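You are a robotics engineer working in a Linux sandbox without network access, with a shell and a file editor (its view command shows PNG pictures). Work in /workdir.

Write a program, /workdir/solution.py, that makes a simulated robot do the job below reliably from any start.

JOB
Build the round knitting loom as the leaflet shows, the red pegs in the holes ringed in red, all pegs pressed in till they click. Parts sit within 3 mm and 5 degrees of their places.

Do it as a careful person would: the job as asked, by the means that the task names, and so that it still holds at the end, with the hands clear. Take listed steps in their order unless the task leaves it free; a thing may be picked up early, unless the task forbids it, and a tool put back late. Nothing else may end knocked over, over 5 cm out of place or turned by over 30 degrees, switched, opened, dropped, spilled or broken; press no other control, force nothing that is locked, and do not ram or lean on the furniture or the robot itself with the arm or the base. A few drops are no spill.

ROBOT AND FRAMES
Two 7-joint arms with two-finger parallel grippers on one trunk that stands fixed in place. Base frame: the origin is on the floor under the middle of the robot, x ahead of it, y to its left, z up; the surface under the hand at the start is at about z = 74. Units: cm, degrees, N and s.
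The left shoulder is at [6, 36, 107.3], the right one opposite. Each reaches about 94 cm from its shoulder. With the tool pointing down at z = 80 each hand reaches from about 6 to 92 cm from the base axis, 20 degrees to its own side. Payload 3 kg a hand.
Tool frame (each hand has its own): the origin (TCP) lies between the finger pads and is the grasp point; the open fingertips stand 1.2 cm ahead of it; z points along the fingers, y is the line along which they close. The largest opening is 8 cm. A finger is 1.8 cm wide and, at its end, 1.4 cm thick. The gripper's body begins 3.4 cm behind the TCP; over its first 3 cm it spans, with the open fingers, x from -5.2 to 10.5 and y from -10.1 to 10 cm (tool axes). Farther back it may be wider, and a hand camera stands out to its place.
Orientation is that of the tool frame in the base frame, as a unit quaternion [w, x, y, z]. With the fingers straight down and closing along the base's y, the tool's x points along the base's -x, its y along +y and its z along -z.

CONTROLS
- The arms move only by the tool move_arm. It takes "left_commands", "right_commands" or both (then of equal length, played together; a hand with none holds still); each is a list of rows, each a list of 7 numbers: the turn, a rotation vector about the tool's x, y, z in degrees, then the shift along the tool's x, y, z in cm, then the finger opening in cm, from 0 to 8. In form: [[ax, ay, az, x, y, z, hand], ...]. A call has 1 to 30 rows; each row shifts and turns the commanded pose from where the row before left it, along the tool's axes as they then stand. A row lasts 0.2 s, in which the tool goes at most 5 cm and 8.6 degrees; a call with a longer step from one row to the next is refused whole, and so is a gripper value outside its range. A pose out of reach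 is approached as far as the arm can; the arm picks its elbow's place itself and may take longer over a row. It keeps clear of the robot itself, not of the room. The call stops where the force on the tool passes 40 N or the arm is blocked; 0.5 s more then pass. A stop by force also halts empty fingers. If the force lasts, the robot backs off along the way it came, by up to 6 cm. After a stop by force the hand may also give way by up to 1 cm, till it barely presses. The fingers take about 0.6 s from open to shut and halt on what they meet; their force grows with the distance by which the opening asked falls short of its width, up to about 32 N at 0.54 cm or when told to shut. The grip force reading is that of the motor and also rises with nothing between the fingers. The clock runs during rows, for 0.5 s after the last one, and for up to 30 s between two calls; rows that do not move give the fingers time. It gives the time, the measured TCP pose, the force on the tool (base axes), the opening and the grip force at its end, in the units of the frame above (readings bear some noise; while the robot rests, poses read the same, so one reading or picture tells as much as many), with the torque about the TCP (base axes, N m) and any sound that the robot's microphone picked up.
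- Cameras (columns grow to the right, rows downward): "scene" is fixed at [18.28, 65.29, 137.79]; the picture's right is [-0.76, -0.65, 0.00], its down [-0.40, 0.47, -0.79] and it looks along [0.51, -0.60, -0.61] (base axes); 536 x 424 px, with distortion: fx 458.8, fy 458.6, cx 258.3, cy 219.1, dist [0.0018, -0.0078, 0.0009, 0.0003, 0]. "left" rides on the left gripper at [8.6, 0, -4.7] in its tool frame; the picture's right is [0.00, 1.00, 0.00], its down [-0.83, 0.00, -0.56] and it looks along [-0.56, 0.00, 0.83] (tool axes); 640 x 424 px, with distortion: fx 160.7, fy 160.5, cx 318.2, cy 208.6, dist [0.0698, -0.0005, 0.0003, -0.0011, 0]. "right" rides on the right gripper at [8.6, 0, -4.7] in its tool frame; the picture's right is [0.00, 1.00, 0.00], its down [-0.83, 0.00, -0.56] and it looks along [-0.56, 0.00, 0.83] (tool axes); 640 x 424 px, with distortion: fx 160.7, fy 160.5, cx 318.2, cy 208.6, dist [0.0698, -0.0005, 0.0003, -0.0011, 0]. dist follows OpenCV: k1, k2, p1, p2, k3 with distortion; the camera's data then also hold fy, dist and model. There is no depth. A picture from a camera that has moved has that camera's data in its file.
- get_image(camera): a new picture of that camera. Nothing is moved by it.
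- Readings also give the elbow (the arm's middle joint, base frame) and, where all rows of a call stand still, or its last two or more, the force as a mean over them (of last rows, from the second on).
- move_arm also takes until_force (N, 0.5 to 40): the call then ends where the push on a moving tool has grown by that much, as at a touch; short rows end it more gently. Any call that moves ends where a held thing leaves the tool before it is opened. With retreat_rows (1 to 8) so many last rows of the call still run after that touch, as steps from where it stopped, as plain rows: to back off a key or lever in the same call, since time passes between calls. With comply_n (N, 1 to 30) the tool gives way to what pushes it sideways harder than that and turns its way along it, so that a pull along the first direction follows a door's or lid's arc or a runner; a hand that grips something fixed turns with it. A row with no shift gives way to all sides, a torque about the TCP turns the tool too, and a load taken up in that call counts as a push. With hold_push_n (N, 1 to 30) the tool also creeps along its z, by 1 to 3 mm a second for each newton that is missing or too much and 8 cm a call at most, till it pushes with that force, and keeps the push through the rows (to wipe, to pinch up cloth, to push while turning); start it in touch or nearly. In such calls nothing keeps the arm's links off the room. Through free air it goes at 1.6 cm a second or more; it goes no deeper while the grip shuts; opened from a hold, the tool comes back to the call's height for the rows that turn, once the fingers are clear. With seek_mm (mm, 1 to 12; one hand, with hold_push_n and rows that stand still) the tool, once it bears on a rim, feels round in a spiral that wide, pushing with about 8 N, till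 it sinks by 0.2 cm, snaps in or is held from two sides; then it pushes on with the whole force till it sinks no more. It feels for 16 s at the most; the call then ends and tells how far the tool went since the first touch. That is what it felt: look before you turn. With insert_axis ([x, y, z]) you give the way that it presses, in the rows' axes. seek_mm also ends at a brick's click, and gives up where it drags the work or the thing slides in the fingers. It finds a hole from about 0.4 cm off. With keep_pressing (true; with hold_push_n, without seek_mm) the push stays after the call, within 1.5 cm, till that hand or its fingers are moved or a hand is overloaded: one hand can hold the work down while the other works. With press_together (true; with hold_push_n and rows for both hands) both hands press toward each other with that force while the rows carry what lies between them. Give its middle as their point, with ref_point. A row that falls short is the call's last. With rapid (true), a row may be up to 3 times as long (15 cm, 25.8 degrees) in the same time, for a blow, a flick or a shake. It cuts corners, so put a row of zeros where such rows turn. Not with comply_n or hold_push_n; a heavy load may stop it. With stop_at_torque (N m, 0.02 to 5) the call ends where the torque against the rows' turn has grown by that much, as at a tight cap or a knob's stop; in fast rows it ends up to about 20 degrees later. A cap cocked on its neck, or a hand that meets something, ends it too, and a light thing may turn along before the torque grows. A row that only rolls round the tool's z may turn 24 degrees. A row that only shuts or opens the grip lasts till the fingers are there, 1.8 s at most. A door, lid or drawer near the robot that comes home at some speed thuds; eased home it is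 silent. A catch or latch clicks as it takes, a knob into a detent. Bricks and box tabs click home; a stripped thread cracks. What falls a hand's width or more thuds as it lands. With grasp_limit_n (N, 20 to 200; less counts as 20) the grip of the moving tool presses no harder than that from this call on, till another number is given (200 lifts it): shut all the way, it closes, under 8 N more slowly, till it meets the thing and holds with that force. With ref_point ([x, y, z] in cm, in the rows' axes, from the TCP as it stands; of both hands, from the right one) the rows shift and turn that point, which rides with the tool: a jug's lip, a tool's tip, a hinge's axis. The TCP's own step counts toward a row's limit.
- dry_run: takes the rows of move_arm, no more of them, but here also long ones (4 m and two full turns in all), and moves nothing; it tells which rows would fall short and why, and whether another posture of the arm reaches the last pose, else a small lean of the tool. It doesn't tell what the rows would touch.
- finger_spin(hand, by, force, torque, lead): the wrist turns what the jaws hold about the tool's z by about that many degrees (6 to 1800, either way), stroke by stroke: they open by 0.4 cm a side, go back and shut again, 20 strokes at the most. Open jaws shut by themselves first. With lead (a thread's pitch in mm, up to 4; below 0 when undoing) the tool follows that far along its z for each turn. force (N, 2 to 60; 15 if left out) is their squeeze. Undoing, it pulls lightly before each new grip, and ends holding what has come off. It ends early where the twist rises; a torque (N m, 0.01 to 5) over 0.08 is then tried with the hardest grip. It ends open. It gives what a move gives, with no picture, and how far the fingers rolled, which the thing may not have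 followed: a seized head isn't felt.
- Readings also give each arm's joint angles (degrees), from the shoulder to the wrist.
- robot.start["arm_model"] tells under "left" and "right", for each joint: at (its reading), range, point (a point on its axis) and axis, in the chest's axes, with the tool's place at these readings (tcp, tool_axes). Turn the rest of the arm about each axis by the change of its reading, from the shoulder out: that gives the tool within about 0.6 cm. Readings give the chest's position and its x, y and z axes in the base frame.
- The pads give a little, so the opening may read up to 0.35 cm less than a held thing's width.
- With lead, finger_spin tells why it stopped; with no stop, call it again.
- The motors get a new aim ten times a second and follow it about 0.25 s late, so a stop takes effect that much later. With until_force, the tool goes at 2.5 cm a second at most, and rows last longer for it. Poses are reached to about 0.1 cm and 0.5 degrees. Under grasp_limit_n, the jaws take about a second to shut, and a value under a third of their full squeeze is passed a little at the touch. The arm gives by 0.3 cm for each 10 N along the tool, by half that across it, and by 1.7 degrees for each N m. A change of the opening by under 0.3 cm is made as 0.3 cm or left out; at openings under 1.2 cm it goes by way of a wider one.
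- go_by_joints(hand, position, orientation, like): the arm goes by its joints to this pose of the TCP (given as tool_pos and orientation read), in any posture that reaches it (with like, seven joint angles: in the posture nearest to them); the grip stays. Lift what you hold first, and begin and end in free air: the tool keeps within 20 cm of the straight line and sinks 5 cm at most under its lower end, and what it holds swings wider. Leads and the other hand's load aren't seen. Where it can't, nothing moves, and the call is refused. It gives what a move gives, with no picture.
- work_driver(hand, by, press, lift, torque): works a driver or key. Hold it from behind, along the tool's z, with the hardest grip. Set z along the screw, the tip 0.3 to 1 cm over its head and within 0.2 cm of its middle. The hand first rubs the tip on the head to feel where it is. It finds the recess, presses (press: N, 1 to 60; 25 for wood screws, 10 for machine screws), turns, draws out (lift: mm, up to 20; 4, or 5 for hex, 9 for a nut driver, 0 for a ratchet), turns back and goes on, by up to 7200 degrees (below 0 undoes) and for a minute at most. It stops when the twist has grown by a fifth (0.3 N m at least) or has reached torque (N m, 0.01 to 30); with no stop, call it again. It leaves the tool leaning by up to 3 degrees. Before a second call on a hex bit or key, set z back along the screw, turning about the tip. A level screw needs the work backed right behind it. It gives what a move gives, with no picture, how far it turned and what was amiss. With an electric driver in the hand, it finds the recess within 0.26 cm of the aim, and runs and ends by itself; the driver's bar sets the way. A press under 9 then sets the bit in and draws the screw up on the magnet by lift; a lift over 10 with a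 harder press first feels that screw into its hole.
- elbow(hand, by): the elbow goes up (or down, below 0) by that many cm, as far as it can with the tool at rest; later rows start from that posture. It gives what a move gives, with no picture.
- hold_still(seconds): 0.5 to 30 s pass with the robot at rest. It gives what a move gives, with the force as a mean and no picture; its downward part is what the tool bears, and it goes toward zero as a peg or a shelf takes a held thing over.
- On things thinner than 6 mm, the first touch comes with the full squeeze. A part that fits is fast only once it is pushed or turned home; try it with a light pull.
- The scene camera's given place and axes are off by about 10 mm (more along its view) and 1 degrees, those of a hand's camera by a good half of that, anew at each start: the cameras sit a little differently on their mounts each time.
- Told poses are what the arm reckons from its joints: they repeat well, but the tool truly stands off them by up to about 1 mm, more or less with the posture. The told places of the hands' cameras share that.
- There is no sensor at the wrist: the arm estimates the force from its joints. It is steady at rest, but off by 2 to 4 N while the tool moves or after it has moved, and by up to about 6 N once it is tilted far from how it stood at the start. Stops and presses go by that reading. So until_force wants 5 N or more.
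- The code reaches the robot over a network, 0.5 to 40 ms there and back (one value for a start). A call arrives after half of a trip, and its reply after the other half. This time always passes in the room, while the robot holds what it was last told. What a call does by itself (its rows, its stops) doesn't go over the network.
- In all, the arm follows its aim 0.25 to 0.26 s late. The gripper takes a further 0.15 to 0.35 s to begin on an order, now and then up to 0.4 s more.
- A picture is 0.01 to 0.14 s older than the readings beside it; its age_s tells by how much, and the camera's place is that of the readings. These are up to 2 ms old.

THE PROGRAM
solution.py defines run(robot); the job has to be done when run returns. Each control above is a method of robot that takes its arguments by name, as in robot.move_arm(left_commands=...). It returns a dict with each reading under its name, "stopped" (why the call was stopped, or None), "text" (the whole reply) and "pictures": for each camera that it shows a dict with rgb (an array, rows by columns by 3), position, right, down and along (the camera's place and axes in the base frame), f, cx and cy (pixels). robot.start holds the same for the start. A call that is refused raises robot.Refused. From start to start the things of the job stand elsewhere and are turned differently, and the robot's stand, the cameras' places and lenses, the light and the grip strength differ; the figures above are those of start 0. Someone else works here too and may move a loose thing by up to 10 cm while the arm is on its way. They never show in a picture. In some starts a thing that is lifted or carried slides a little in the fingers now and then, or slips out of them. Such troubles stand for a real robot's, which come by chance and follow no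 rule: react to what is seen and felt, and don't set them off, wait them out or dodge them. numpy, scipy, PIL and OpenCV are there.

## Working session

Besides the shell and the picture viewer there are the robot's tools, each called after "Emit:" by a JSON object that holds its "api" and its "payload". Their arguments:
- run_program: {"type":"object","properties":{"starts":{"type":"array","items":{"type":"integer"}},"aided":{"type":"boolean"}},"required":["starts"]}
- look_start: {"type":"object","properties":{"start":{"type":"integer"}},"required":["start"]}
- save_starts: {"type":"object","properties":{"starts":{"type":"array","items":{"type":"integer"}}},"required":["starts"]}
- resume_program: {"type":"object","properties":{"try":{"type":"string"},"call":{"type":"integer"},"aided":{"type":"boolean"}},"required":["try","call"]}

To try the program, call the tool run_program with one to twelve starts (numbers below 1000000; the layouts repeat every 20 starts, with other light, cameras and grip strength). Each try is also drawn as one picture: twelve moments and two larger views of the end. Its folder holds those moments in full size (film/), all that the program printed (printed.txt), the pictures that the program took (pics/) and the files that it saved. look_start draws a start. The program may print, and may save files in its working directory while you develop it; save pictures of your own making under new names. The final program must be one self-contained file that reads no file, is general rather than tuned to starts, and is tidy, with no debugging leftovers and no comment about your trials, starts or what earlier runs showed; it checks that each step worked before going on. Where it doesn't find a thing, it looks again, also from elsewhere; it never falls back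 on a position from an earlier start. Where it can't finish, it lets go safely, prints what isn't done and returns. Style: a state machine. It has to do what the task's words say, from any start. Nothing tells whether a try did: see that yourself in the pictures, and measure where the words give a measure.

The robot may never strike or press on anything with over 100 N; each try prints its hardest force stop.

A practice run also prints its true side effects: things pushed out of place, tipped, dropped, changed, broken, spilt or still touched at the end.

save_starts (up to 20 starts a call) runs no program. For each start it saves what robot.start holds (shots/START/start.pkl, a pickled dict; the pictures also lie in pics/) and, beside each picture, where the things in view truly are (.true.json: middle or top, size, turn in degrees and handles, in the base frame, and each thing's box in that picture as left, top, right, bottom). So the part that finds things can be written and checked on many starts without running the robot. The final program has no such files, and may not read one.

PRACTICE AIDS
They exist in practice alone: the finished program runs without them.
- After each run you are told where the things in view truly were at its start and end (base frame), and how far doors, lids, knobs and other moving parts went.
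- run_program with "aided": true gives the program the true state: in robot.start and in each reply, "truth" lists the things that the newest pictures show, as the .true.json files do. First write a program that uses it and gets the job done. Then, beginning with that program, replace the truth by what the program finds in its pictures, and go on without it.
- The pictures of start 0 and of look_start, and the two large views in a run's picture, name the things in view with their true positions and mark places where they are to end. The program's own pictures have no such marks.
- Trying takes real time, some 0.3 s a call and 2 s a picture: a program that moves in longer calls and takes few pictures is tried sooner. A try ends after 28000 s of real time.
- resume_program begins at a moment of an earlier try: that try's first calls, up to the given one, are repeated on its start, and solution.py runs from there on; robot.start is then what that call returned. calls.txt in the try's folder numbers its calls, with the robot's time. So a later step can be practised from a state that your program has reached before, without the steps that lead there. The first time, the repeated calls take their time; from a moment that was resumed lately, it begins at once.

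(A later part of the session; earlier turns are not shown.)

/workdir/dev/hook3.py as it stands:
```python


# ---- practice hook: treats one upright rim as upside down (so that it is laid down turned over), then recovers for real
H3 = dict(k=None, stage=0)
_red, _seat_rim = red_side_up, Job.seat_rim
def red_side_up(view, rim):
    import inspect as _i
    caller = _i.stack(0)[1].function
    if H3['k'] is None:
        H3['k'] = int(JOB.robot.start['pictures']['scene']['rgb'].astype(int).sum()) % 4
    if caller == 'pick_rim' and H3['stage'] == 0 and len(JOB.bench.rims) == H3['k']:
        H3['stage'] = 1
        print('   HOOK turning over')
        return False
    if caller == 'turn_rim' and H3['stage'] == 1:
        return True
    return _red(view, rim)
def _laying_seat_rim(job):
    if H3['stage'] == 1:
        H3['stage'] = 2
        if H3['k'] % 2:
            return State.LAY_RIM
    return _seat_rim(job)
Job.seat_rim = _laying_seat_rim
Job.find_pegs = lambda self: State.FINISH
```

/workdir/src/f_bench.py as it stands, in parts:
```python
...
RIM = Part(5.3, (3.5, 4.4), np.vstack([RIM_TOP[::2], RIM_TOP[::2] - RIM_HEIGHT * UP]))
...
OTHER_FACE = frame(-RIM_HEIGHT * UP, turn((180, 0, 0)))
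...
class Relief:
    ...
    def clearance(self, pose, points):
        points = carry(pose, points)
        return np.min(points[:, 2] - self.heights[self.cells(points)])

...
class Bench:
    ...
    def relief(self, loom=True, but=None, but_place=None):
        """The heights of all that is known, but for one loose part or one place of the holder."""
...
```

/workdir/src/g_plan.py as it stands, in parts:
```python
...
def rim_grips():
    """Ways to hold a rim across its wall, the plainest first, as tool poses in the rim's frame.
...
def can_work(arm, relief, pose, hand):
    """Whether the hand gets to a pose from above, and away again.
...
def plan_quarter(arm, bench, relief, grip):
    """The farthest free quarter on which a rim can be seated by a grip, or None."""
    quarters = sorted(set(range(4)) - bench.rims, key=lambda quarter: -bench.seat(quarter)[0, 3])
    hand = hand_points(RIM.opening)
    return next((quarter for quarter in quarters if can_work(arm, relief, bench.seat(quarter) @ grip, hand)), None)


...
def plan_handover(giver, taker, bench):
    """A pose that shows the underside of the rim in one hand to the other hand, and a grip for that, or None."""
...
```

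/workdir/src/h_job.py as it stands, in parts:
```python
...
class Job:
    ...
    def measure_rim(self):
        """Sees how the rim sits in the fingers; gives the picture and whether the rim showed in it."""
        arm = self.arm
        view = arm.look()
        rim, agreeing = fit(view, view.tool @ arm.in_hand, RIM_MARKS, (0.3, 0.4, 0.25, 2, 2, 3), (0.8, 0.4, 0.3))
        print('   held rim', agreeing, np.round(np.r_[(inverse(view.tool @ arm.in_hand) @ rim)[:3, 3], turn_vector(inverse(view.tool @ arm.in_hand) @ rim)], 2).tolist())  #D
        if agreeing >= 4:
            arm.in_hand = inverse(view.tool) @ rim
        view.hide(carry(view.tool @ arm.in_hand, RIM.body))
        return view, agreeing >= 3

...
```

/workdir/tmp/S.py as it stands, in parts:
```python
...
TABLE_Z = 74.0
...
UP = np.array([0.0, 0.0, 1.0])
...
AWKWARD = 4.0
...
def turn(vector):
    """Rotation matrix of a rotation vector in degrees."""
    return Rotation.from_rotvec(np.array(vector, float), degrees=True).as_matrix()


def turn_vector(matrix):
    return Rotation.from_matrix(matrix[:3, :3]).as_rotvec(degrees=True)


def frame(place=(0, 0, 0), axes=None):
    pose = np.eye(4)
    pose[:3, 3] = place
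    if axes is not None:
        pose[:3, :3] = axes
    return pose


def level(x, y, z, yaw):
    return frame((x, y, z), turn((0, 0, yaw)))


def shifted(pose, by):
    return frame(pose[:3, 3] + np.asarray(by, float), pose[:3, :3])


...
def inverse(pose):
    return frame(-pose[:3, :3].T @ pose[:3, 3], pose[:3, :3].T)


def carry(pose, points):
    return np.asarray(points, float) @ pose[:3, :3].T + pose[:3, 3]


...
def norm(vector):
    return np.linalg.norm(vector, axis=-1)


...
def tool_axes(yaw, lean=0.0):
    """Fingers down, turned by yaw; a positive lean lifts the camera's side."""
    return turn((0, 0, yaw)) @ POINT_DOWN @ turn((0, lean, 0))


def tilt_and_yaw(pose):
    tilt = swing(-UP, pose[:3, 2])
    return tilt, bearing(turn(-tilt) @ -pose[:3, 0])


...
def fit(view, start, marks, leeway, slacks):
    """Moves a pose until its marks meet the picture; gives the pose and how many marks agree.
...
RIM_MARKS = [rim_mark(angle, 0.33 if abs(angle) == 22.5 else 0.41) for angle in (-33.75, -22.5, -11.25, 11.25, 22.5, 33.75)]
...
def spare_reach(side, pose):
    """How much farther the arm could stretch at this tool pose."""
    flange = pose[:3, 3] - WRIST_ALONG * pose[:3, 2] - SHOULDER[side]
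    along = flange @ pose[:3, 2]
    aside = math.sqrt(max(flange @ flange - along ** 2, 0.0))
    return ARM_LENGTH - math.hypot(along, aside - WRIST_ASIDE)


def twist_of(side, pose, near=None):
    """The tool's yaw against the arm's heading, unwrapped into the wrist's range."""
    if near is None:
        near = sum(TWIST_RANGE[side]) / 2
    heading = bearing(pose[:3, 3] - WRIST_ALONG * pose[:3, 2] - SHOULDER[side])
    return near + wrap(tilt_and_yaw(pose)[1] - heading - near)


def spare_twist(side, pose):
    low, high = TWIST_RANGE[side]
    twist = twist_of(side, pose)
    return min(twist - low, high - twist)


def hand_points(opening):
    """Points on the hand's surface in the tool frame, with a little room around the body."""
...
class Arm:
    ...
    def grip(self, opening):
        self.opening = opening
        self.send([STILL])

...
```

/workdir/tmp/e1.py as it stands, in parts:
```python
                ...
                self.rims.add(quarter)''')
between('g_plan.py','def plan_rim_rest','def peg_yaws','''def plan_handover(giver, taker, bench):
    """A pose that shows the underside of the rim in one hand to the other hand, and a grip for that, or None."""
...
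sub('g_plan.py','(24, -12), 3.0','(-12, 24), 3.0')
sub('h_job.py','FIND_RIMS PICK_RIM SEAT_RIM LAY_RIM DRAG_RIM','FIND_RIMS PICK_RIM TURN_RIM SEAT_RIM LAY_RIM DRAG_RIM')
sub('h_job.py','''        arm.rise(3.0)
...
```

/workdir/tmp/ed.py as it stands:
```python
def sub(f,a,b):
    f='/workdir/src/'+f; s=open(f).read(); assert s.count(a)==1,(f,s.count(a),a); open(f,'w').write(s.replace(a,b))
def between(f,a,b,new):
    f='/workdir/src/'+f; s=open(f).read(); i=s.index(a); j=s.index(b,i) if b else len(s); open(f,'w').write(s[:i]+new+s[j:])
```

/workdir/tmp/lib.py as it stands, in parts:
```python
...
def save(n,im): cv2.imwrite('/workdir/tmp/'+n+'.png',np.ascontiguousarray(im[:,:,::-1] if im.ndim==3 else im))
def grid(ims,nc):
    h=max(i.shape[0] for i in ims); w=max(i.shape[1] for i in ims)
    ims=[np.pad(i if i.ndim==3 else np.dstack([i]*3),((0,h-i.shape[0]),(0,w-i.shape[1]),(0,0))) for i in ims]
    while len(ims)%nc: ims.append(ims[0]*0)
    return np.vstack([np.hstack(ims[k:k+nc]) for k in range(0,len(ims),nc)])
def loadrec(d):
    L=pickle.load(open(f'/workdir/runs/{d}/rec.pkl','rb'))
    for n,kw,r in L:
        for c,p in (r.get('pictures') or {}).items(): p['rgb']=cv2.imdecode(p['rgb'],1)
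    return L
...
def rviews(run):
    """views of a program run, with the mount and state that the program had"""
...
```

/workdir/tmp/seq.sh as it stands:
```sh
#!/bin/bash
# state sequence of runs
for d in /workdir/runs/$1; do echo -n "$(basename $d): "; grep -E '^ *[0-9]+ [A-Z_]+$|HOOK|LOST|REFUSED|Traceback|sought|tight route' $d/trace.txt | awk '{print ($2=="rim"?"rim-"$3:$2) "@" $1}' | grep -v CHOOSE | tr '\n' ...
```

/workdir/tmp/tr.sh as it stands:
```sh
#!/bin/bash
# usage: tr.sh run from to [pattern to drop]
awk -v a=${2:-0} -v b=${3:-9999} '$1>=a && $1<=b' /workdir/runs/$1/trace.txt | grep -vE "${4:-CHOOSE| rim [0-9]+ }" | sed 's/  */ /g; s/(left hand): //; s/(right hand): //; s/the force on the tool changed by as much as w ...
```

Emit:
{"api": "run_program", "payload": {"starts": [180,181,182,183], "aided": true}}

```text
start 180: the program ran to its end; ended at 255 s after 147 calls; force stops 0; side effects: none; picture: runs/021_start180/film.png
truly, at the start (base frame, cm): loom base ring middle [66.0, 5.8, 75.4], turned -121.0 degrees; quarter rim middle [54.2, 36.6, 76.0], turned -95.0 degrees; quarter rim middle [61.2, 36.0, 76.0], turned -95.0 degrees; quarter rim middle [68.2, 35.5, 76.0], turned -95.0 degrees; quarter rim middle [82.0, 41.1, 75.7], turned 153.0 degrees; loom peg middle [60.9, -16.8, 77.9], turned -93.0 degrees; loom peg middle [65.7, -17.1, 77.9], turned -93.0 degrees; loom peg middle [70.5, -17.4, 77.9], turned -93.0 degrees; loom peg middle [75.3, -17.7, 77.9], turned -93.0 degrees; loom peg middle [75.0, -22.5, 77.9], turned -93.0 degrees; loom peg middle [60.6, -21.6, 77.9], turned -93.0 degrees; loom peg middle [65.4, -21.9, 77.9], turned -93.0 degrees; loom peg middle [70.2, -22.2, 77.9], turned -93.0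 degrees; loom peg middle [69.9, -27.0, 77.9], turned -93.0 degrees; loom peg middle [74.7, -27.3, 77.9], turned -93.0 degrees; loom peg middle [60.3, -26.4, 77.9], turned -93.0 degrees
truly, at the end (base frame, cm): loom base ring middle [62.6, 5.2, 75.4], turned -121.0 degrees; quarter rim middle [69.1, 1.2, 76.5], turned -121.0 degrees; quarter rim middle [66.5, 11.6, 76.5], turned -31.0 degrees; quarter rim middle [58.7, -1.3, 76.5], turned 149.0 degrees; quarter rim middle [56.2, 9.1, 76.5], turned 59.0 degrees; loom peg middle [60.9, -16.8, 77.9], turned -93.0 degrees; loom peg middle [65.7, -17.1, 77.9], turned -93.0 degrees; loom peg middle [70.5, -17.4, 77.9], turned -93.0 degrees; loom peg middle [75.3, -17.7, 77.9], turned -93.0 degrees; loom peg middle [75.0, -22.5, 77.9], turned -93.0 degrees; loom peg middle [60.6, -21.6, 77.9], turned -93.0 degrees; loom peg middle [65.4, -21.9, 77.9], turned -93.0 degrees; loom peg middle [70.2, -22.2, 77.9], turned -93.0 degrees; loom peg middle [69.9, -27.0, 77.9], turned -93.0 degrees; loom peg middle [74.7, -27.3, 77.9], turned -93.0 degrees; loom peg middle [60.3, -26.4, 77.9], turned -93.0 degrees
 147 Not done: 16 pegs are not in the loom.

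start 181: the program ran to its end; ended at 176 s after 111 calls; force stops 0; side effects: none; picture: runs/021_start181/film.png
truly, at the start (base frame, cm): loom base ring middle [70.8, -6.3, 75.4], turned 178.0 degrees; quarter rim middle [55.5, 29.3, 76.0], turned -84.0 degrees; quarter rim middle [62.5, 30.0, 76.0], turned -84.0 degrees; quarter rim middle [69.4, 30.7, 76.0], turned -84.0 degrees; quarter rim middle [84.9, 34.6, 75.5], turned -18.0 degrees; loom peg middle [59.0, -24.0, 77.9], turned -86.0 degrees; loom peg middle [63.8, -23.7, 77.9], turned -86.0 degrees; loom peg middle [68.6, -23.4, 77.9], turned -86.0 degrees; loom peg middle [73.3, -23.1, 77.9], turned -86.0 degrees; loom peg middle [73.7, -27.9, 77.9], turned -86.0 degrees; loom peg middle [59.3, -28.8, 77.9], turned -86.0 degrees; loom peg middle [64.1, -28.5, 77.9], turned -86.0 degrees; loom peg middle [68.9, -28.2, 77.9], turned -86.0 degrees; loom peg middle [69.2, -33.0, 77.9], turned -86.0 degrees; loom peg middle [74.0, -32.7, 77.9], turned -86.0 degrees; loom peg middle [59.6, -33.6, 77.9], turned -86.0 degrees
truly, at the end (base frame, cm): loom base ring middle [65.1, -1.3, 75.4], turned 178.0 degrees; quarter rim middle [64.8, -8.9, 76.5], turned 178.0 degrees; quarter rim middle [72.6, -1.7, 76.5], turned -92.0 degrees; quarter rim middle [65.4, 6.2, 76.5], turned -2.0 degrees; quarter rim middle [57.6, -1.1, 76.5], turned 88.0 degrees; loom peg middle [59.0, -24.0, 77.9], turned -86.0 degrees; loom peg middle [63.8, -23.7, 77.9], turned -86.0 degrees; loom peg middle [68.6, -23.4, 77.9], turned -86.0 degrees; loom peg middle [73.3, -23.1, 77.9], turned -86.0 degrees; loom peg middle [73.7, -27.9, 77.9], turned -86.0 degrees; loom peg middle [59.3, -28.8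, 77.9], turned -86.0 degrees; loom peg middle [64.1, -28.5, 77.9], turned -86.0 degrees; loom peg middle [68.9, -28.2, 77.9], turned -86.0 degrees; loom peg middle [69.2, -33.0, 77.9], turned -86.0 degrees; loom peg middle [74.0, -32.7, 77.9], turned -86.0 degrees; loom peg middle [59.6, -33.6, 77.9], turned -86.0 degrees
 111 Not done: 16 pegs are not in the loom.

start 182: the program ran to its end; ended at 171 s after 110 calls; force stops 1, the hardest at 40 N; side effects: none; picture: runs/021_start182/film.png
truly, at the start (base frame, cm): loom base ring middle [61.5, -2.0, 75.4], turned -5.0 degrees; quarter rim middle [55.0, 26.5, 76.0], turned -90.0 degrees; quarter rim middle [62.0, 26.5, 76.0], turned -90.0 degrees; quarter rim middle [69.0, 26.5, 76.0], turned -90.0 degrees; quarter rim middle [81.0, 32.9, 75.9], turned -10.0 degrees; loom peg middle [58.8, -21.8, 77.9], turned -89.0 degrees; loom peg middle [63.6, -21.7, 77.9], turned -89.0 degrees; loom peg middle [68.4, -21.6, 77.9], turned -89.0 degrees; loom peg middle [73.2, -21.5, 77.9], turned -89.0 degrees; loom peg middle [73.3, -26.3, 77.9], turned -89.0 degrees; loom peg middle [58.9, -26.6, 77.9], turned -89.0 degrees; loom peg middle [63.7, -26.5, 77.9], turned -89.0 degrees; loom peg middle [68.5, -26.4, 77.9], turned -89.0 degrees; loom peg middle [68.6, -31.2, 77.9], turned -89.0 degrees; loom peg middle [73.4, -31.1, 77.9], turned -89.0 degrees; loom peg middle [59.0, -31.4, 77.9], turned -89.0 degrees
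truly, at the end (base frame, cm): loom base ring middle [61.3, -0.4, 75.4], turned -5.0 degrees; quarter rim middle [68.9, -1.0, 76.5], turned -95.0 degrees; quarter rim middle [61.9, 7.1, 76.5], turned -5.0 degrees; quarter rim middle [60.7, -7.9, 76.5], turned 175.0 degrees; quarter rim middle [53.8, 0.2, 76.5], turned 85.0 degrees; loom peg middle [58.8, -21.8, 77.9], turned -89.0 degrees; loom peg middle [63.6, -21.7, 77.9], turned -89.0 degrees; loom peg middle [68.4, -21.6, 77.9], turned -89.0 degrees; loom peg middle [73.2, -21.5, 77.9], turned -89.0 degrees; loom peg middle [73.3, -26.3, 77.9], turned -89.0 degrees; loom peg middle [58.9, -26.6, 77.9], turned -89.0 degrees; loom peg middle [63.7, -26.5, 77.9], turned -89.0 degrees; loom peg middle [68.5, -26.4, 77.9], turned -89.0 degrees; loom peg middle [68.6, -31.2, 77.9], turned -89.0 degrees; loom peg middle [73.4, -31.1, 77.9], turned -89.0 degrees; loom peg middle [59.0, -31.4, 77.9], turned -89.0 degrees
 110 Not done: 16 pegs are not in the loom.

start 183: the program ran to its end; ended at 233 s after 139 calls; force stops 0; side effects: none; picture: runs/021_start183/film.png
truly, at the start (base frame, cm): loom base ring middle [77.9, 2.4, 75.4], turned -12.0 degrees; quarter rim middle [65.7, 33.4, 76.0], turned -96.0 degrees; quarter rim middle [72.7, 32.7, 76.0], turned -96.0 degrees; quarter rim middle [79.7, 32.0, 76.0], turned -96.0 degrees; quarter rim middle [87.8, 33.7, 76.0], turned -90.0 degrees; loom peg middle [70.3, -15.8, 77.9], turned -89.0 degrees; loom peg middle [75.1, -15.7, 77.9], turned -89.0 degrees; loom peg middle [79.9, -15.6, 77.9], turned -89.0 degrees; loom peg middle [84.7, -15.5, 77.9], turned -89.0 degrees; loom peg middle [84.8, -20.3, 77.9], turned -89.0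 degrees; loom peg middle [70.4, -20.6, 77.9], turned -89.0 degrees; loom peg middle [75.2, -20.5, 77.9], turned -89.0 degrees; loom peg middle [80.0, -20.4, 77.9], turned -89.0 degrees; loom peg middle [80.1, -25.2, 77.9], turned -89.0 degrees; loom peg middle [84.9, -25.1, 77.9], turned -89.0 degrees; loom peg middle [70.5, -25.4, 77.9], turned -89.0 degrees
truly, at the end (base frame, cm): loom base ring middle [65.1, 1.5, 75.4], turned -14.0 degrees; quarter rim middle [63.3, -5.9, 76.5], turned 166.0 degrees; quarter rim middle [72.4, -0.4, 76.5], turned -104.0 degrees; quarter rim middle [67.0, 8.8, 76.5], turned -14.0 degrees; quarter rim middle [57.8, 3.3, 76.5], turned 76.0 degrees; loom peg middle [70.3, -15.8, 77.9], turned -89.0 degrees; loom peg middle [75.1, -15.7, 77.9], turned -89.0 degrees; loom peg middle [79.9, -15.6, 77.9], turned -89.0 degrees; loom peg middle [84.7, -15.5, 77.9], turned -89.0 degrees; loom peg middle [84.8, -20.3, 77.9], turned -89.0 degrees; loom peg middle [70.4, -20.6, 77.9], turned -89.0 degrees; loom peg middle [75.2, -20.5, 77.9], turned -89.0 degrees; loom peg middle [80.0, -20.4, 77.9], turned -89.0 degrees; loom peg middle [80.1, -25.2, 77.9], turned -89.0 degrees; loom peg middle [84.9, -25.1, 77.9], turned -89.0 degrees; loom peg middle [70.5, -25.4, 77.9], turned -89.0 degrees
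 139 Not done: 16 pegs are not in the loom.
```

```bash
cd /workdir && tmp/seq.sh '021_*'; for s in 180 181 182 183; do echo == $s; grep -A14 'TURN_RIM' runs/021_start$s/trace.txt | grep -E 'TURN|handover|gripped|stopped|missed|held rim|tight|LAY|SEAT' | cut -c1-170 | head -16; done
```

```text
021_start180: .. R* rim-sought@35 SEAT_RIM@36 LAY_RIM@39 FIND_LOOM@44 R* rim-sought@77 PICK_RIM@81 HOOK@88 TURN_RIM@88 LAY_RIM@88 R* PICK_RIM@110 FIND_RIMS@115 R* .. FINISH@146  147 Not done: 16 pegs are not in the loom.
021_start181: .. PICK_RIM@30 HOOK@37 TURN_RIM@37 LAY_RIM@37 R* .. FINISH@110  111 Not done: 16 pegs are not in the loom.
021_start182: .. R* PICK_RIM@63 HOOK@70 TURN_RIM@70 LAY_RIM@70 R* rim-sought@106 SLIDE_LOOM@109 FIND_PEGS@109 FINISH@109  110 Not done: 16 pegs are not in the loom.
021_start183: SURVEY@0 CALIBRATE@3 SLIDE_LOOM@9 FIND_LOOM@14 SLIDE_LOOM@16 SLIDE_LOOM@25 CALIBRATE@25 FIND_RIMS@33 PICK_RIM@38 HOOK@45 TURN_RIM@45 LAY_RIM@45 R* rim-sought@98 PICK_RIM@101 LAY_RIM@106 R* .. FINISH@138  139 Not done: 16 pegs are not in the loom.
== 180
  88 TURN_RIM
  88 LAY_RIM
  90    held rim 6 [-0.0, -0.02, -0.02, -0.19, -0.16, -0.04]
  91    stopped left row 6 (left hand): the force on the tool changed by as much as w [57.16 34.28 76.73] [-1.   0.4  1.3] 3.87
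  98    gripped 3.87 [1.7 0.1 2.2] [-0.04 -0.04  0.07]
  99    held rim 6 [-0.04, 0.15, -0.13, 1.03, -2.31, 0.35]
 100 SEAT_RIM
 103    held rim 6 [0.08, -0.01, 0.01, -0.38, 0.02, 0.01]
 105    held rim 6 [-0.02, -0.01, 0.0, -0.14, 0.39, 0.0]
== 181
  37 TURN_RIM
  37 LAY_RIM
  39    held rim 6 [-0.02, -0.04, -0.01, -0.21, -1.86, -0.02]
  40    stopped left row 6 (left hand): the force on the tool changed by as much as w [ 52.57 -11.92  75.6 ] [0.  0.5 1.3] 3.89
  47    gripped 3.86 [0.7 0.8 1.6] [ 0.02 -0.04  0.07]
  48    held rim 6 [0.01, 0.01, -0.07, -0.45, -1.39, 0.06]
  49 SEAT_RIM
  52    held rim 6 [0.01, 0.0, 0.0, -0.0, -0.26, -0.06]
  54    held rim 6 [0.0, 0.02, 0.02, 0.11, -0.18, -0.02]
== 182
  70 TURN_RIM
  70 LAY_RIM
  72    held rim 6 [-0.02, 0.06, -0.04, 0.37, -0.73, 0.13]
  73    stopped left row 6 (left hand): the force on the tool changed by as much as w [58.21 24.34 76.77] [ 1.1  0.5 -1. ] 3.87
  80    gripped 3.87 [ 1.1  0.5 -1.2] [ 0.02  0.07 -0.02]
  81    held rim 5 [-0.02, -0.05, -0.01, 0.14, -1.7, 0.36]
  82 SEAT_RIM
  85    held rim 6 [0.06, -0.06, 0.03, -0.21, 0.07, -0.04]
  87    held rim 6 [-0.01, 0.03, -0.02, 0.19, -0.47, 0.01]
== 183
  45 TURN_RIM
  45 LAY_RIM
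  47    held rim 6 [0.05, 0.19, 0.08, 0.98, 1.46, -0.23]
  48    stopped left row 6 (left hand): the force on the tool changed by as much as w [80.93  9.11 75.44] [1.2 0.5 1.6] 3.87
  55    gripped 3.87 [1.  1.  1.1] [0.01 0.01 0.  ]
  56    held rim 6 [0.06, -0.05, 0.01, -0.52, -1.66, -0.28]
  57 SEAT_RIM
  60    held rim 6 [-0.0, 0.01, 0.0, -0.09, 0.13, 0.05]
  62    held rim 6 [-0.0, -0.01, -0.0, -0.06, -0.18, 0.04]
```

View /workdir/runs/021_start182/film.png

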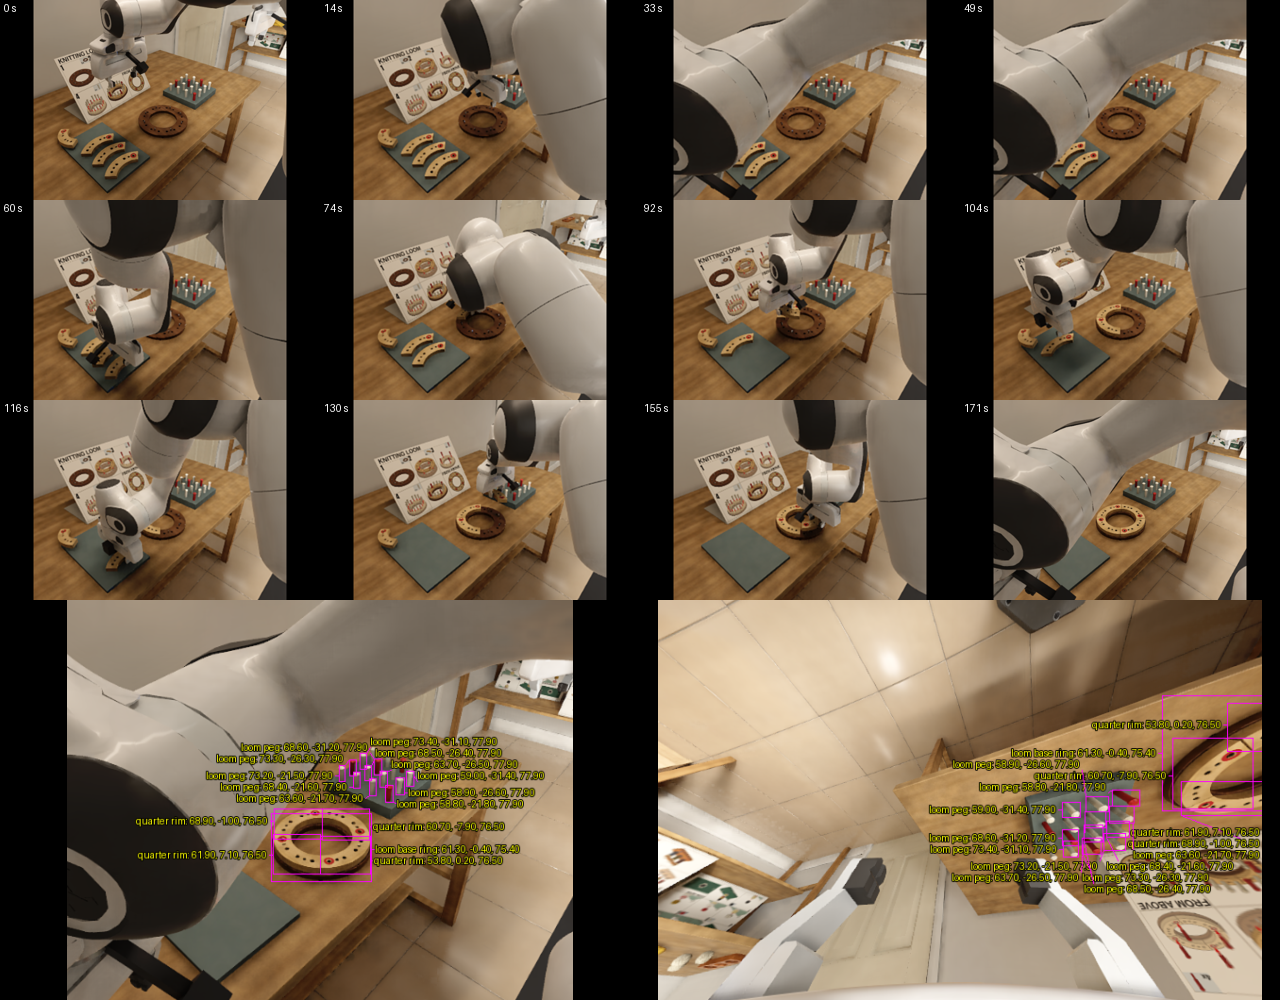

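```bash
cd /workdir/tmp && cat > t_ho.py <<'E'
from lib import *
class A(Arm):
    def __init__(s,side): s.side=side; s.part=None
v=rviews('021_start182')[70]
g,t=A('left'),A('right'); g.part=RIM; g.in_hand=v.st['in_hand']; bench=v.bench
held=inverse(g.in_hand); print(held, tilt_and_yaw(held))
axes = tool_axes(-90, 90) @ tool_axes(tilt_and_yaw(held)[1]).T
shown = frame((bench.edge + 13, 0, TABLE_Z + 19), axes) @ OTHER_FACE
p=shown@OTHER_FACE@held; print(p, spare_reach('left',p), spare_twist('left',p), bench.relief().clearance(p,hand_points(5.3)))
print(plan_handover(g,t,bench))
E
python t_ho.py; cd ..; tmp/tr.sh 021_start182 100 109; tmp/tr.sh 021_start180 28 48
```

```text
 102 follow 16 / 16 [61.35 -0.38 75.69] -4.0
 104 follow 5 / 9 [61.34 -0.37 75.6 ] -4.2
 105 stopped left row 16 the force on the tool changed by as much as [53.03 0.18 78.63] [-0.5 1.7 -0.2] 3.86
 105 rim height 1.35 [-0.5 1.7 -0.2] [-0.08 -0.06]
 106 stopped left row 3 it sank and bears again, or is held from two [52.94 0.31 77.41] [ 1.5 -0.5 -0.3] 3.86
 106 rim sought 0.13 [ 1.5 -0.5 -0.3] [ 0.02 -0.19]
 109 follow 22 / 23 [61.32 -0.39 75.69] -4.2
 109 rim seated 6 [-0. -0.05 0.05] 0.11
 109 SLIDE_LOOM
 109 site pegs [61.3 -0.4 75.7] trouble [0. 0. 0. 0.] True
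 109 FIND_PEGS
 109 FINISH
 28 SEAT_RIM
 31 follow 10 / 11 [66. 5.8 75.67] 59.1
 33 follow 9 / 10 [65.97 5.82 75.66] 59.0
 34 stopped left row 18 the force on the tool changed by as much as [73.32 1.39 77.98] [-0.1 1.6 2.3] 3.83
 34 rim height 0.69 [-0.1 1.6 2.3] [0.03 0. ]
 35 rim sought 0.62 [-4.3 -5.7 8.9] [-0.63 0.26]
 36 SEAT_RIM
 39 follow 0 / 11 [66. 5.8 75.7] 59.1
 39 LAY_RIM
 42 stopped left row 4 the force on the tool changed by as much as w [52.32 15.02 76.23] [ 0.2 -0.1 0.6] 3.83
 44 FIND_LOOM
 46 find loom 0.91 65.57630069110623 6.495018344029296 59.80983733083104
 46 follow 16 / 16 [65.56 6.54 75.71] 59.4
 46 grain [ 0.45 0.07 -0.2 -0.22 -0.2 -0.2 -0.13 0.11]
 46 PICK_RIM
 46 plan rim 0.1
 48 rim at 6 [52.33 14.9 75.55] [-0.01 -0. 1. ] -6 grip 0.0 [-0. 0. -0.1] [ 0. -0. 0.]Traceback (most recent call last):
  File "/workdir/tmp/t_ho.py", line 4, in <module>
    v=rviews('021_start182')[70]
      ~~~~~~~~~~~~~~~~~~~~~~^^^^
KeyError: 70
```

```bash
cd /workdir/tmp && sed -i 's/\[70\]/[69]/' t_ho.py && python t_ho.py; cat > t_q.py <<'E'
from lib import *
run=sys.argv[1]
L=loadrec(run)
for i in range(int(sys.argv[2]),int(sys.argv[3])):
    n,kw,r=L[i]
    print(i,n,{k:v for k,v in kw.items() if 'commands' not in k},r.get('left_tool_pos'),r.get('left_ft_force'),str(r.get('stopped'))[:150],[(t['name'][:9],t['centre'],t['yaw'],t['tilt']) for t in r.get('truth') or [] if t['name']!='loom peg' and norm(np.array(t['centre'][:2])-(66,5))<12])
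E
python t_q.py 021_start180 32 40; python - <<'E'
from lib import *
L=loadrec('021_start182')
for i,(n,kw,r) in enumerate(L):
    s=str(r.get('stopped'))
    if r.get('stopped') and 'changed by as much' not in s: print(i,s[:200])
E
```

```text
[[-0.   -1.    0.   -0.03]
 [-1.    0.    0.    0.  ]
 [ 0.    0.   -1.   -0.1 ]
 [ 0.    0.    0.    1.  ]] (array([ 0., -0.,  0.]), 89.99999999999999)
[[ 0.    1.   -0.   56.73]
 [-0.    0.    1.    0.1 ]
 [ 1.    0.    0.   93.  ]
 [ 0.    0.    0.    1.  ]] 0.2663450165420045 160.86954723297163 6.256725856690096
None
32 move_arm {} [73.69, 1.15, 80.43] [0.4, 0.3, 0.8] None [('loom base', [66.0, 5.8, 75.4], -121.0, 0), ('quarter r', [72.8, 1.6, 79.1], -121.0, 2)]
33 get_image {'camera': 'left'} None None None [('loom base', [66.0, 5.8, 75.4], -121.0, 0), ('quarter r', [72.8, 1.6, 79.0], -121.0, 2)]
34 move_arm {'until_force': 18} [73.32, 1.39, 77.98] [-0.1, 1.6, 2.3] stopped in row 18 (left hand): the force on the tool changed by as much as was asked; the commanded pose now lies on the row's line, as far along as t [('loom base', [66.0, 5.7, 75.4], -121.0, 0), ('quarter r', [72.5, 1.8, 76.6], -121.0, 2)]
35 move_arm {'hold_push_n': 8, 'seek_mm': 5, 'insert_axis': [-0.011698431546583824, -0.03197278095626481, 0.9994202759486482]} [72.88, 1.95, 77.91] [-4.3, -5.7, 8.9] None [('loom base', [65.5, 6.2, 75.5], -121.0, 0), ('quarter r', [72.0, 2.3, 76.5], -121.0, 1)]
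36 move_arm {} [72.95, 2.24, 80.41] [0.0, 0.3, -1.5] None [('loom base', [65.5, 6.6, 75.4], -121.0, 0), ('quarter r', [72.1, 2.6, 79.0], -121.0, 1)]
37 move_arm {} [73.67, 1.24, 80.51] [-0.2, 2.9, 0.0] None [('loom base', [65.5, 6.6, 75.4], -121.0, 0), ('quarter r', [72.8, 1.6, 79.1], -121.0, 1)]
38 move_arm {} [73.7, 1.11, 86.32] [1.2, 0.2, -2.2] None [('loom base', [65.5, 6.6, 75.4], -121.0, 0), ('quarter r', [72.8, 1.5, 84.9], -121.0, 1)]
39 get_image {'camera': 'left'} None None None [('loom base', [65.5, 6.6, 75.4], -121.0, 0), ('quarter r', [72.8, 1.5, 84.9], -121.0, 1)]
60 stopped in row 19 (left hand): the force on the tool passed its limit at 40 N (the readings are from after the stop); the commanded pose is now the measured one
106 stopped in row 3 (left hand): it sank and bears again, or is held from two sides; the commanded pose is now the measured one
```

```bash
cd /workdir && tmp/tr.sh 021_start180 22 36 'CHOOSE| rim 0 '; tmp/tr.sh 021_start182 55 63 'CHOOSE| rim 0 '; cd tmp; python t_q.py 021_start180 26 33 | cut -c1-250; ls *.py | tr '\n' ' '
```

```text
 23 rim at 6 [55.15 36.5 76.8 ] [0. 0. 1.] -4 grip 0.0 [-0. 0. -0.1] [ 0. -0. 0.]
 26 gripped 3.87 [ 0.1 -0.2 0.9] [-0. 0.08 -0.01]
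 27 held rim 6 [-0.04, 0.02, -0.09, 1.16, -2.04, -0.2]
 28 SEAT_RIM
 31 held rim 3 [-0.16, -0.56, -0.07, 2.11, 22.08, 4.83]
 31 follow 10 / 11 [66. 5.8 75.67] 59.1
 33 held rim 3 [-0.15, -0.59, -0.05, 1.9, 24.05, 4.87]
 33 follow 9 / 10 [65.97 5.82 75.66] 59.0
 34 stopped left row 18 the force on the tool changed by as much as [73.32 1.39 77.98] [-0.1 1.6 2.3] 3.83
 34 rim height 0.69 [-0.1 1.6 2.3] [0.03 0. ]
 35 rim sought 0.62 [-4.3 -5.7 8.9] [-0.63 0.26]
 36 SEAT_RIM
 57 held rim 6 [-0.02, -0.02, -0.06, -0.23, 0.58, -0.01]
 57 follow 11 / 13 [61.4 -0.46 75.67] -4.2
 59 held rim 6 [-0.0, 0.01, 0.02, 0.07, -0.24, -0.01]
 59 follow 7 / 8 [61.4 -0.45 75.69] -4.1
 60 stopped left row 19 the force on the tool passed its limit at 40 [62.03 7.96 77.25] [ 0. 0.4 -2.1] 3.87
 60 rim height -0.0 [ 0. 0.4 -2.1] [-0.01 0.02]
 63 follow 18 / 19 [61.44 -0.5 75.66] -4.3
 63 rim seated 6 [-0.01 0.02 -0.1 ] 0.12
 63 PICK_RIM
 63 plan rim 0.2
26 move_arm {} [55.12, 36.58, 76.69] [0.1, -0.2, 0.9] None [('loom base', [66.0, 5.8, 75.4], -121.0, 0)]
27 get_image {'camera': 'left'} None None None [('loom base', [66.0, 5.8, 75.4], -121.0, 0)]
28 move_arm {} [55.09, 36.59, 79.7] [0.5, 0.1, -1.5] None [('loom base', [66.0, 5.8, 75.4], -121.0, 0)]
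29 move_arm {} [73.79, 1.08, 80.33] [1.0, 0.8, 0.2] None [('loom base', [66.0, 5.8, 75.4], -121.0, 0), ('quarter r', [72.9, 1.5, 79.0], -121.0, 2)]
30 move_arm {} [73.71, 1.17, 86.24] [-0.1, 0.5, -1.4] None [('loom base', [66.0, 5.8, 75.4], -121.0, 0), ('quarter r', [72.8, 1.6, 84.8], -121.0, 2)]
31 get_image {'camera': 'left'} None None None [('loom base', [66.0, 5.8, 75.4], -121.0, 0), ('quarter r', [72.8, 1.6, 84.9], -121.0, 2)]
32 move_arm {} [73.69, 1.15, 80.43] [0.4, 0.3, 0.8] None [('loom base', [66.0, 5.8, 75.4], -121.0, 0), ('quarter r', [72.8, 1.6, 79.1], -121.0, 2)]
S.py S2.py ba1.py ba2.py cam.py e1.py ed.py grain.py headbias.py lay.py lib.py mkheld.py mont.py mont2.py mounts.py pegfit.py showfollow.py slides.py t.py t57.py t_cal.py t_far.py t_far2.py t_find.py t_flat.py t_ho.py t_ov.py t_q.py t_red.py t_red2.py t_ud.py tones.py tr.py v.py z.py 
```

```bash
cd /workdir/tmp && cat > e2.py <<'E'
from ed import *
sub('h_job.py','''        rim, agreeing = fit(view, view.tool @ arm.in_hand, RIM_MARKS, (0.3, 0.4, 0.25, 2, 2, 3), (0.8, 0.4, 0.3))
''','''        guesses = [shifted(view.tool @ arm.in_hand, -slid * UP) for slid in (0.0, 0.35, 0.7)]
        rim, agreeing = max((fit(view, guess, RIM_MARKS, (0.3, 0.4, 0.25, 2, 2, 3), (0.8, 0.4, 0.3))
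                             for guess in guesses), key=lambda entry: entry[1])
''')
sub('h_job.py','''"""Sees how the rim sits in the fingers; gives the picture and whether the rim showed in it."""''','''"""Sees how the rim sits in the fingers, where it may have slid; gives the picture and whether it showed."""''')
sub('g_plan.py','''    axes = tool_axes(-90, 90) @ tool_axes(tilt_and_yaw(held)[1]).T
    shown = frame((bench.edge + 13, 0, TABLE_Z + 19), axes) @ OTHER_FACE
    taken = carry(OTHER_FACE, held[:3, 3])
    grips = [grip.settled for grip in rim_grips()
             if grip.cost < AWKWARD and norm((grip.settled[:3, 3] - taken)[:2]) > 4.0
             and (shown @ grip.settled)[2, 0] > 0.5 and can_work(taker, relief, shown @ grip.settled, hand)]
''','''    axes = turn((-90, 0, 0)) @ level(0, 0, 0, -tilt_and_yaw(held)[1])[:3, :3]
    shown = frame((bench.edge + 13, 0, TABLE_Z + 20), axes) @ OTHER_FACE
    taken = carry(OTHER_FACE, held[:3, 3])
    grips = [grip.settled for grip in rim_grips()
             if grip.cost < AWKWARD and norm((grip.settled[:3, 3] - taken)[:2]) > 4.0
             and can_work(taker, relief, shown @ grip.settled, hand)]
''')
sub('g_plan.py','turn((-90, 0, 0)) @ level(0, 0, 0, -tilt_and_yaw(held)[1])[:3, :3]','turn((-90, 0, 0)) @ turn((0, 0, -tilt_and_yaw(held)[1]))')
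E
python e2.py; cat > t_ho.py <<'E'
from lib import *
class A(Arm):
    def __init__(s,side): s.side=side; s.part=None
V=rviews('021_start182'); v=V[69]
g,t=A('left'),A('right'); g.part=RIM; bench=v.bench
for k in (0,1,2,3,10,11,20,30,40):
    G=rim_grips()[k]; g.in_hand=inverse(G.settled)
    pl=plan_handover(g,t,bench)
    if pl is None: print(k,None); continue
    a=pl[0]@OTHER_FACE@G.settled; b=pl[0]@pl[1]
    print(k,G.cost,a[:3,3],a[:3,2],round(twist_of('left',a)),'|',b[:3,3],b[:3,2],round(twist_of('right',b)),pl[1][:3,3],plan_quarter(t,bench,bench.relief(),pl[1]))
V=rviews('021_start180')
for c in (31,33):
    v=V[c]
    for slid in (0,.35,.7):
        rim,a=fit(v,shifted(v.tool@v.st['in_hand'],-slid*UP),RIM_MARKS,(0.3, 0.4, 0.25, 2, 2, 3), (0.8, 0.4, 0.3)); d=inverse(v.tool@v.st['in_hand'])@rim; print(c,slid,a,d[:3,3],turn_vector(d))
E
python t_ho.py
```

```text
0 0.0 [56.7  -0.1  93.97] [-0. -1. -0.] 17 | [52.72 -1.5  92.98] [0. 1. 0.] 192 [-1.02  3.98 -0.1 ] 3
1 0.0 [56.7  -0.1  94.03] [ 0. -1. -0.] 17 | [60.68 -1.5  95.02] [-0.  1.  0.] 14 [-1.02  3.98 -0.1 ] 3
2 1.0 [56.7   0.01 93.97] [ 0.14 -0.99 -0.  ] 26 | [52.72 -1.5  92.98] [0. 1. 0.] 192 [-1.02  3.98 -0.1 ] 3
3 1.0 [56.7   0.01 93.97] [-0.14 -0.99 -0.  ] 8 | [52.72 -1.5  92.98] [0. 1. 0.] 192 [-1.02  3.98 -0.1 ] 3
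10 1.2000000000000002 [56.7   0.3  93.97] [-0. -1. -0.] 16 | [52.72 -1.5  92.98] [0. 1. 0.] 192 [-1.02  3.98 -0.1 ] 3
11 1.2000000000000002 [56.7   0.3  94.03] [ 0. -1. -0.] 16 | [60.68 -1.5  95.02] [-0.  1.  0.] 14 [-1.02  3.98 -0.1 ] 3
20 2.0 [59.61 -0.1  94.48] [-0. -1. -0.] 16 | [55.37 -1.5  93.35] [0. 1. 0.] 194 [-0.16  1.47 -0.1 ] 3
30 2.2 [55.22  0.3  94.1 ] [-0. -1. -0.] 17 | [59.46 -1.5  92.96] [0. 1. 0.] 136 [-0.54 -2.9  -0.1 ] 3
40 3.0 [55.22  0.1  94.1 ] [-0.28 -0.96 -0.  ] 0 | [59.46 -1.5  92.96] [0. 1. 0.] 136 [-0.54 -2.9  -0.1 ] 3
31 0 3 [-0.16 -0.56 -0.07] [ 2.11 22.08  4.83]
31 0.35 6 [ 0.03 -0.2  -0.59] [-1.    1.76 -0.21]
31 0.7 6 [ 0.03 -0.19 -0.6 ] [-0.93  1.71 -0.23]
33 0 3 [-0.15 -0.59 -0.05] [ 1.9  24.05  4.87]
33 0.35 6 [ 0.03 -0.19 -0.59] [-0.9   1.6  -0.24]
33 0.7 6 [ 0.03 -0.18 -0.6 ] [-0.83  1.57 -0.26]
```

```bash
cd /workdir && cat src/*.py dev/rec.py dev/hook3.py > solution.py && python -m py_compile solution.py
```

```text
(no output)
```

Emit:
{"api": "run_program", "payload": {"starts": [181,182], "aided": true}}

```text
start 181: the program ran to its end; ended at 200 s after 120 calls; force stops 0; side effects: none; picture: runs/022_start181/film.png
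truly, at the start (base frame, cm): loom base ring middle [70.8, -6.3, 75.4], turned 178.0 degrees; quarter rim middle [55.5, 29.3, 76.0], turned -84.0 degrees; quarter rim middle [62.5, 30.0, 76.0], turned -84.0 degrees; quarter rim middle [69.4, 30.7, 76.0], turned -84.0 degrees; quarter rim middle [84.9, 34.6, 75.5], turned -18.0 degrees; loom peg middle [59.0, -24.0, 77.9], turned -86.0 degrees; loom peg middle [63.8, -23.7, 77.9], turned -86.0 degrees; loom peg middle [68.6, -23.4, 77.9], turned -86.0 degrees; loom peg middle [73.3, -23.1, 77.9], turned -86.0 degrees; loom peg middle [73.7, -27.9, 77.9], turned -86.0 degrees; loom peg middle [59.3, -28.8, 77.9], turned -86.0 degrees; loom peg middle [64.1, -28.5, 77.9], turned -86.0 degrees; loom peg middle [68.9, -28.2, 77.9], turned -86.0 degrees; loom peg middle [69.2, -33.0, 77.9], turned -86.0 degrees; loom peg middle [74.0, -32.7, 77.9], turned -86.0 degrees; loom peg middle [59.6, -33.6, 77.9], turned -86.0 degrees
truly, at the end (base frame, cm): loom base ring middle [65.2, -1.3, 75.4], turned 177.0 degrees; quarter rim middle [64.8, -8.9, 76.5], turned 177.0 degrees; quarter rim middle [72.7, -1.7, 76.5], turned -93.0 degrees; quarter rim middle [65.6, 6.2, 76.5], turned -3.0 degrees; quarter rim middle [57.6, -0.9, 76.5], turned 87.0 degrees; loom peg middle [59.0, -24.0, 77.9], turned -86.0 degrees; loom peg middle [63.8, -23.7, 77.9], turned -86.0 degrees; loom peg middle [68.6, -23.4, 77.9], turned -86.0 degrees; loom peg middle [73.3, -23.1, 77.9], turned -86.0 degrees; loom peg middle [73.7, -27.9, 77.9], turned -86.0 degrees; loom peg middle [59.3, -28.8, 77.9], turned -86.0 degrees; loom peg middle [64.1, -28.5, 77.9], turned -86.0 degrees; loom peg middle [68.9, -28.2, 77.9], turned -86.0 degrees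; loom peg middle [69.2, -33.0, 77.9], turned -86.0 degrees; loom peg middle [74.0, -32.7, 77.9], turned -86.0 degrees; loom peg middle [59.6, -33.6, 77.9], turned -86.0 degrees
 120 Not done: 16 pegs are not in the loom.

start 182: the program ran to its end; ended at 204 s after 118 calls; force stops 0; side effects: none; picture: runs/022_start182/film.png
truly, at the start (base frame, cm): loom base ring middle [61.5, -2.0, 75.4], turned -5.0 degrees; quarter rim middle [55.0, 26.5, 76.0], turned -90.0 degrees; quarter rim middle [62.0, 26.5, 76.0], turned -90.0 degrees; quarter rim middle [69.0, 26.5, 76.0], turned -90.0 degrees; quarter rim middle [81.0, 32.9, 75.9], turned -10.0 degrees; loom peg middle [58.8, -21.8, 77.9], turned -89.0 degrees; loom peg middle [63.6, -21.7, 77.9], turned -89.0 degrees; loom peg middle [68.4, -21.6, 77.9], turned -89.0 degrees; loom peg middle [73.2, -21.5, 77.9], turned -89.0 degrees; loom peg middle [73.3, -26.3, 77.9], turned -89.0 degrees; loom peg middle [58.9, -26.6, 77.9], turned -89.0 degrees; loom peg middle [63.7, -26.5, 77.9], turned -89.0 degrees; loom peg middle [68.5, -26.4, 77.9], turned -89.0 degrees; loom peg middle [68.6, -31.2, 77.9], turned -89.0 degrees; loom peg middle [73.4, -31.1, 77.9], turned -89.0 degrees; loom peg middle [59.0, -31.4, 77.9], turned -89.0 degrees
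truly, at the end (base frame, cm): loom base ring middle [61.5, -0.2, 75.4], turned -5.0 degrees; quarter rim middle [69.0, -0.9, 76.5], turned -95.0 degrees; quarter rim middle [62.1, 7.3, 76.5], turned -4.0 degrees; quarter rim middle [60.9, -7.8, 76.5], turned 176.0 degrees; quarter rim middle [54.0, 0.3, 76.5], turned 85.0 degrees; loom peg middle [58.8, -21.8, 77.9], turned -89.0 degrees; loom peg middle [63.6, -21.7, 77.9], turned -89.0 degrees; loom peg middle [68.4, -21.6, 77.9], turned -89.0 degrees; loom peg middle [73.2, -21.5, 77.9], turned -89.0 degrees; loom peg middle [73.3, -26.3, 77.9], turned -89.0 degrees; loom peg middle [58.9, -26.6, 77.9], turned -89.0 degrees; loom peg middle [63.7, -26.5, 77.9], turned -89.0 degrees; loom peg middle [68.5, -26.4, 77.9], turned -89.0 degrees; loom peg middle [68.6, -31.2, 77.9], turned -89.0 degrees; loom peg middle [73.4, -31.1, 77.9], turned -89.0 degrees; loom peg middle [59.0, -31.4, 77.9], turned -89.0 degrees
 118 Not done: 16 pegs are not in the loom.
```

```bash
cd /workdir && tmp/seq.sh '022_*'; for s in 181 182; do echo == $s; grep -A14 'TURN_RIM' runs/022_start$s/trace.txt | grep -E 'TURN|handover|gripped|stopped|missed|held rim|tight|LAY|SEAT' | cut -c1-170 | head -22; done
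```

```text
022_start181: .. PICK_RIM@30 HOOK@37 TURN_RIM@37 LAY_RIM@42 R* PICK_RIM@81 R* PICK_RIM@100 R* rim-sought@116 SLIDE_LOOM@119 FIND_PEGS@119 FINISH@119  120 Not done: 16 pegs are not in the loom.
022_start182: .. R* PICK_RIM@63 HOOK@70 TURN_RIM@70 LAY_RIM@78 R* .. FINISH@117  118 Not done: 16 pegs are not in the loom.
== 181
  37 TURN_RIM
  39    held rim 4 [-0.2, -1.61, -0.71, 0.4, 1.32, -10.93]
  41    handover 4 True [-0.02 -0.01 -0.08] [-1.   4.  -0.1]
  42 LAY_RIM
  44    held rim 4 [0.03, -0.0, -0.01, 0.09, -0.08, 0.52]
  45    stopped left row 6 (left hand): the force on the tool changed by as much as w [ 52.08 -10.44  76.2 ] [ 0.  -1.   1.3] 3.84
  52    gripped 3.89 [-0.5 -1.2  2.4] [-0.02 -0.    0.  ]
  53    held rim 6 [-0.02, -0.07, -0.03, -0.75, -2.52, -0.09]
  54 SEAT_RIM
  57    held rim 6 [0.02, 0.03, 0.02, 0.24, 0.34, -0.1]
== 182
  70 TURN_RIM
  72    held rim 6 [0.07, -0.03, 0.0, -0.15, 0.68, -0.06]
  74    travel missed [52.4 -7.9 93. ] [52.2 -8.9 93.3]
  75    travel missed [52.4 -7.9 93. ] [52.2 -9.  93.3]
  76    travel missed [52.4 -7.9 93. ] [52.2 -8.8 93.4]
  78 LAY_RIM
  80    held rim 6 [-0.09, 0.04, -0.03, 0.17, -0.54, 0.04]
  81    stopped left row 6 (left hand): the force on the tool changed by as much as w [58.22 24.04 76.78] [ 0.1  0.3 -0.7] 3.86
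  88    gripped 3.87 [ 1.3 -0.6 -0.7] [0.02 0.01 0.06]
  89    held rim 6 [-0.03, 0.06, -0.1, 0.69, -1.66, 0.14]
  90 SEAT_RIM
```

```bash
cd /workdir/tmp && cat > t_a.py <<'E'
from lib import *
L=loadrec('022_start182')
print([j['range'] for j in L[0][2]['arm_model']['right']['joints']] if 'joints' in L[0][2]['arm_model']['right'] else L[0][2]['arm_model']['right'].keys())
for i in (71,73,74,76): r=L[i][2]; print(i,r['left_joint angles'],r['right_joint angles'],r['stopped'])
print(L[74][2]['text'][:900])
L=loadrec('022_start181')
for i in (38,40): r=L[i][2]; print(i,r['left_joint angles'],r['right_joint angles'],r['stopped'])
V=rviews('022_start181'); ims=[]
for c in (36,39,41,44):
    v=V[c]; print(c,v.tool[:3,3],[(t['centre'],t['yaw'],t['tilt']) for t in v.truth if t['name']=='quarter rim' and norm(t['centre']-v.tool[:3,3])<12]); ims.append(v.rgb)
save('a',grid(ims,2))
E
python t_a.py
```

```text
dict_keys(['at', 'range', 'point', 'axis', 'slides', 'tcp', 'tool_axes'])
71 [-18.9, 36.3, 40.8, 120.6, 92.2, 61.6, -63.1] [-5.7, -33.0, -19.7, 157.0, -13.0, 55.1, 5.0] None
73 [-18.9, 36.3, 40.8, 120.7, 92.3, 61.6, -63.1] [94.8, -60.6, -95.6, 150.2, 17.3, 26.8, -169.6] None
74 [-18.9, 36.3, 40.8, 120.7, 92.3, 61.6, -63.1] [108.6, -97.8, -106.6, 140.1, -11.5, 19.6, -209.9] None
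76 [-18.9, 36.3, 40.8, 120.7, 92.3, 61.6, -63.1] [108.8, -97.8, -106.5, 140.1, -12.6, 19.2, -209.7] None
t: 127.5
left_tool_pos: [56.47, 0.02, 94.01]
left_orientation: [-0.003, 0.001, 0.715, -0.699]
left_ft_force: [-1.4, -0.8, -4.0]
left_torque: [0.16, -0.09, -0.04]
left_finger_gap: 3.86
left_grasp_force: 44.4
left_joint angles: [-18.9, 36.3, 40.8, 120.7, 92.3, 61.6, -63.1]
left_elbow: [30.19, 38.6, 129.08]
right_tool_pos: [52.24, -8.94, 93.26]
right_orientation: [-0.68, 0.707, 0.139, 0.135]
right_ft_force: [0.6, -0.2, 0.4]
right_torque: [0.1, -0.4, -0.03]
right_finger_gap: 5.3
right_grasp_force: 0.0
right_joint angles: [108.6, -97.8, -106.6, 140.1, -11.5, 19.6, -209.9]
right_elbow: [23.41, -62.8, 100.69]
right hand out of reach, approached as far as the arm can: row 10 (row 10: joint 2, 7 at its end (1 is at the shoulder); short by 1.1 cm and 6.0 degrees)
right joints allow a turn about the tool's z of: [360.0, 0.0]
chest position: [0.01, 0.01, 107.31]
chest axes: [[1.0, 0.0001, 0.0], [-0.
38 [-18.8, 37.6, 40.0, 120.3, 93.4, 65.0, -64.9] [-8.4, -32.6, -17.0, 157.1, -11.2, 55.1, 3.7] None
40 [-18.8, 37.6, 39.9, 120.4, 93.3, 65.0, -65.0] [23.9, 29.9, -17.8, 116.9, 101.2, 91.1, -94.2] None
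36 [56.35 29.44 76.74] [([55.5, 29.4, 76.0], -85.0, 0), ([62.5, 30.0, 76.0], -84.0, 0)]
39 [56.42 -0.02 94.15] [([56.3, -1.3, 95.1], -1.0, 92)]
41 [61.61 -8.63 96.33] [([56.3, -1.3, 95.1], -1.0, 92)]
44 [ 52.07 -10.35  78.04] [([51.2, -10.5, 76.7], -72.0, 1)]
```

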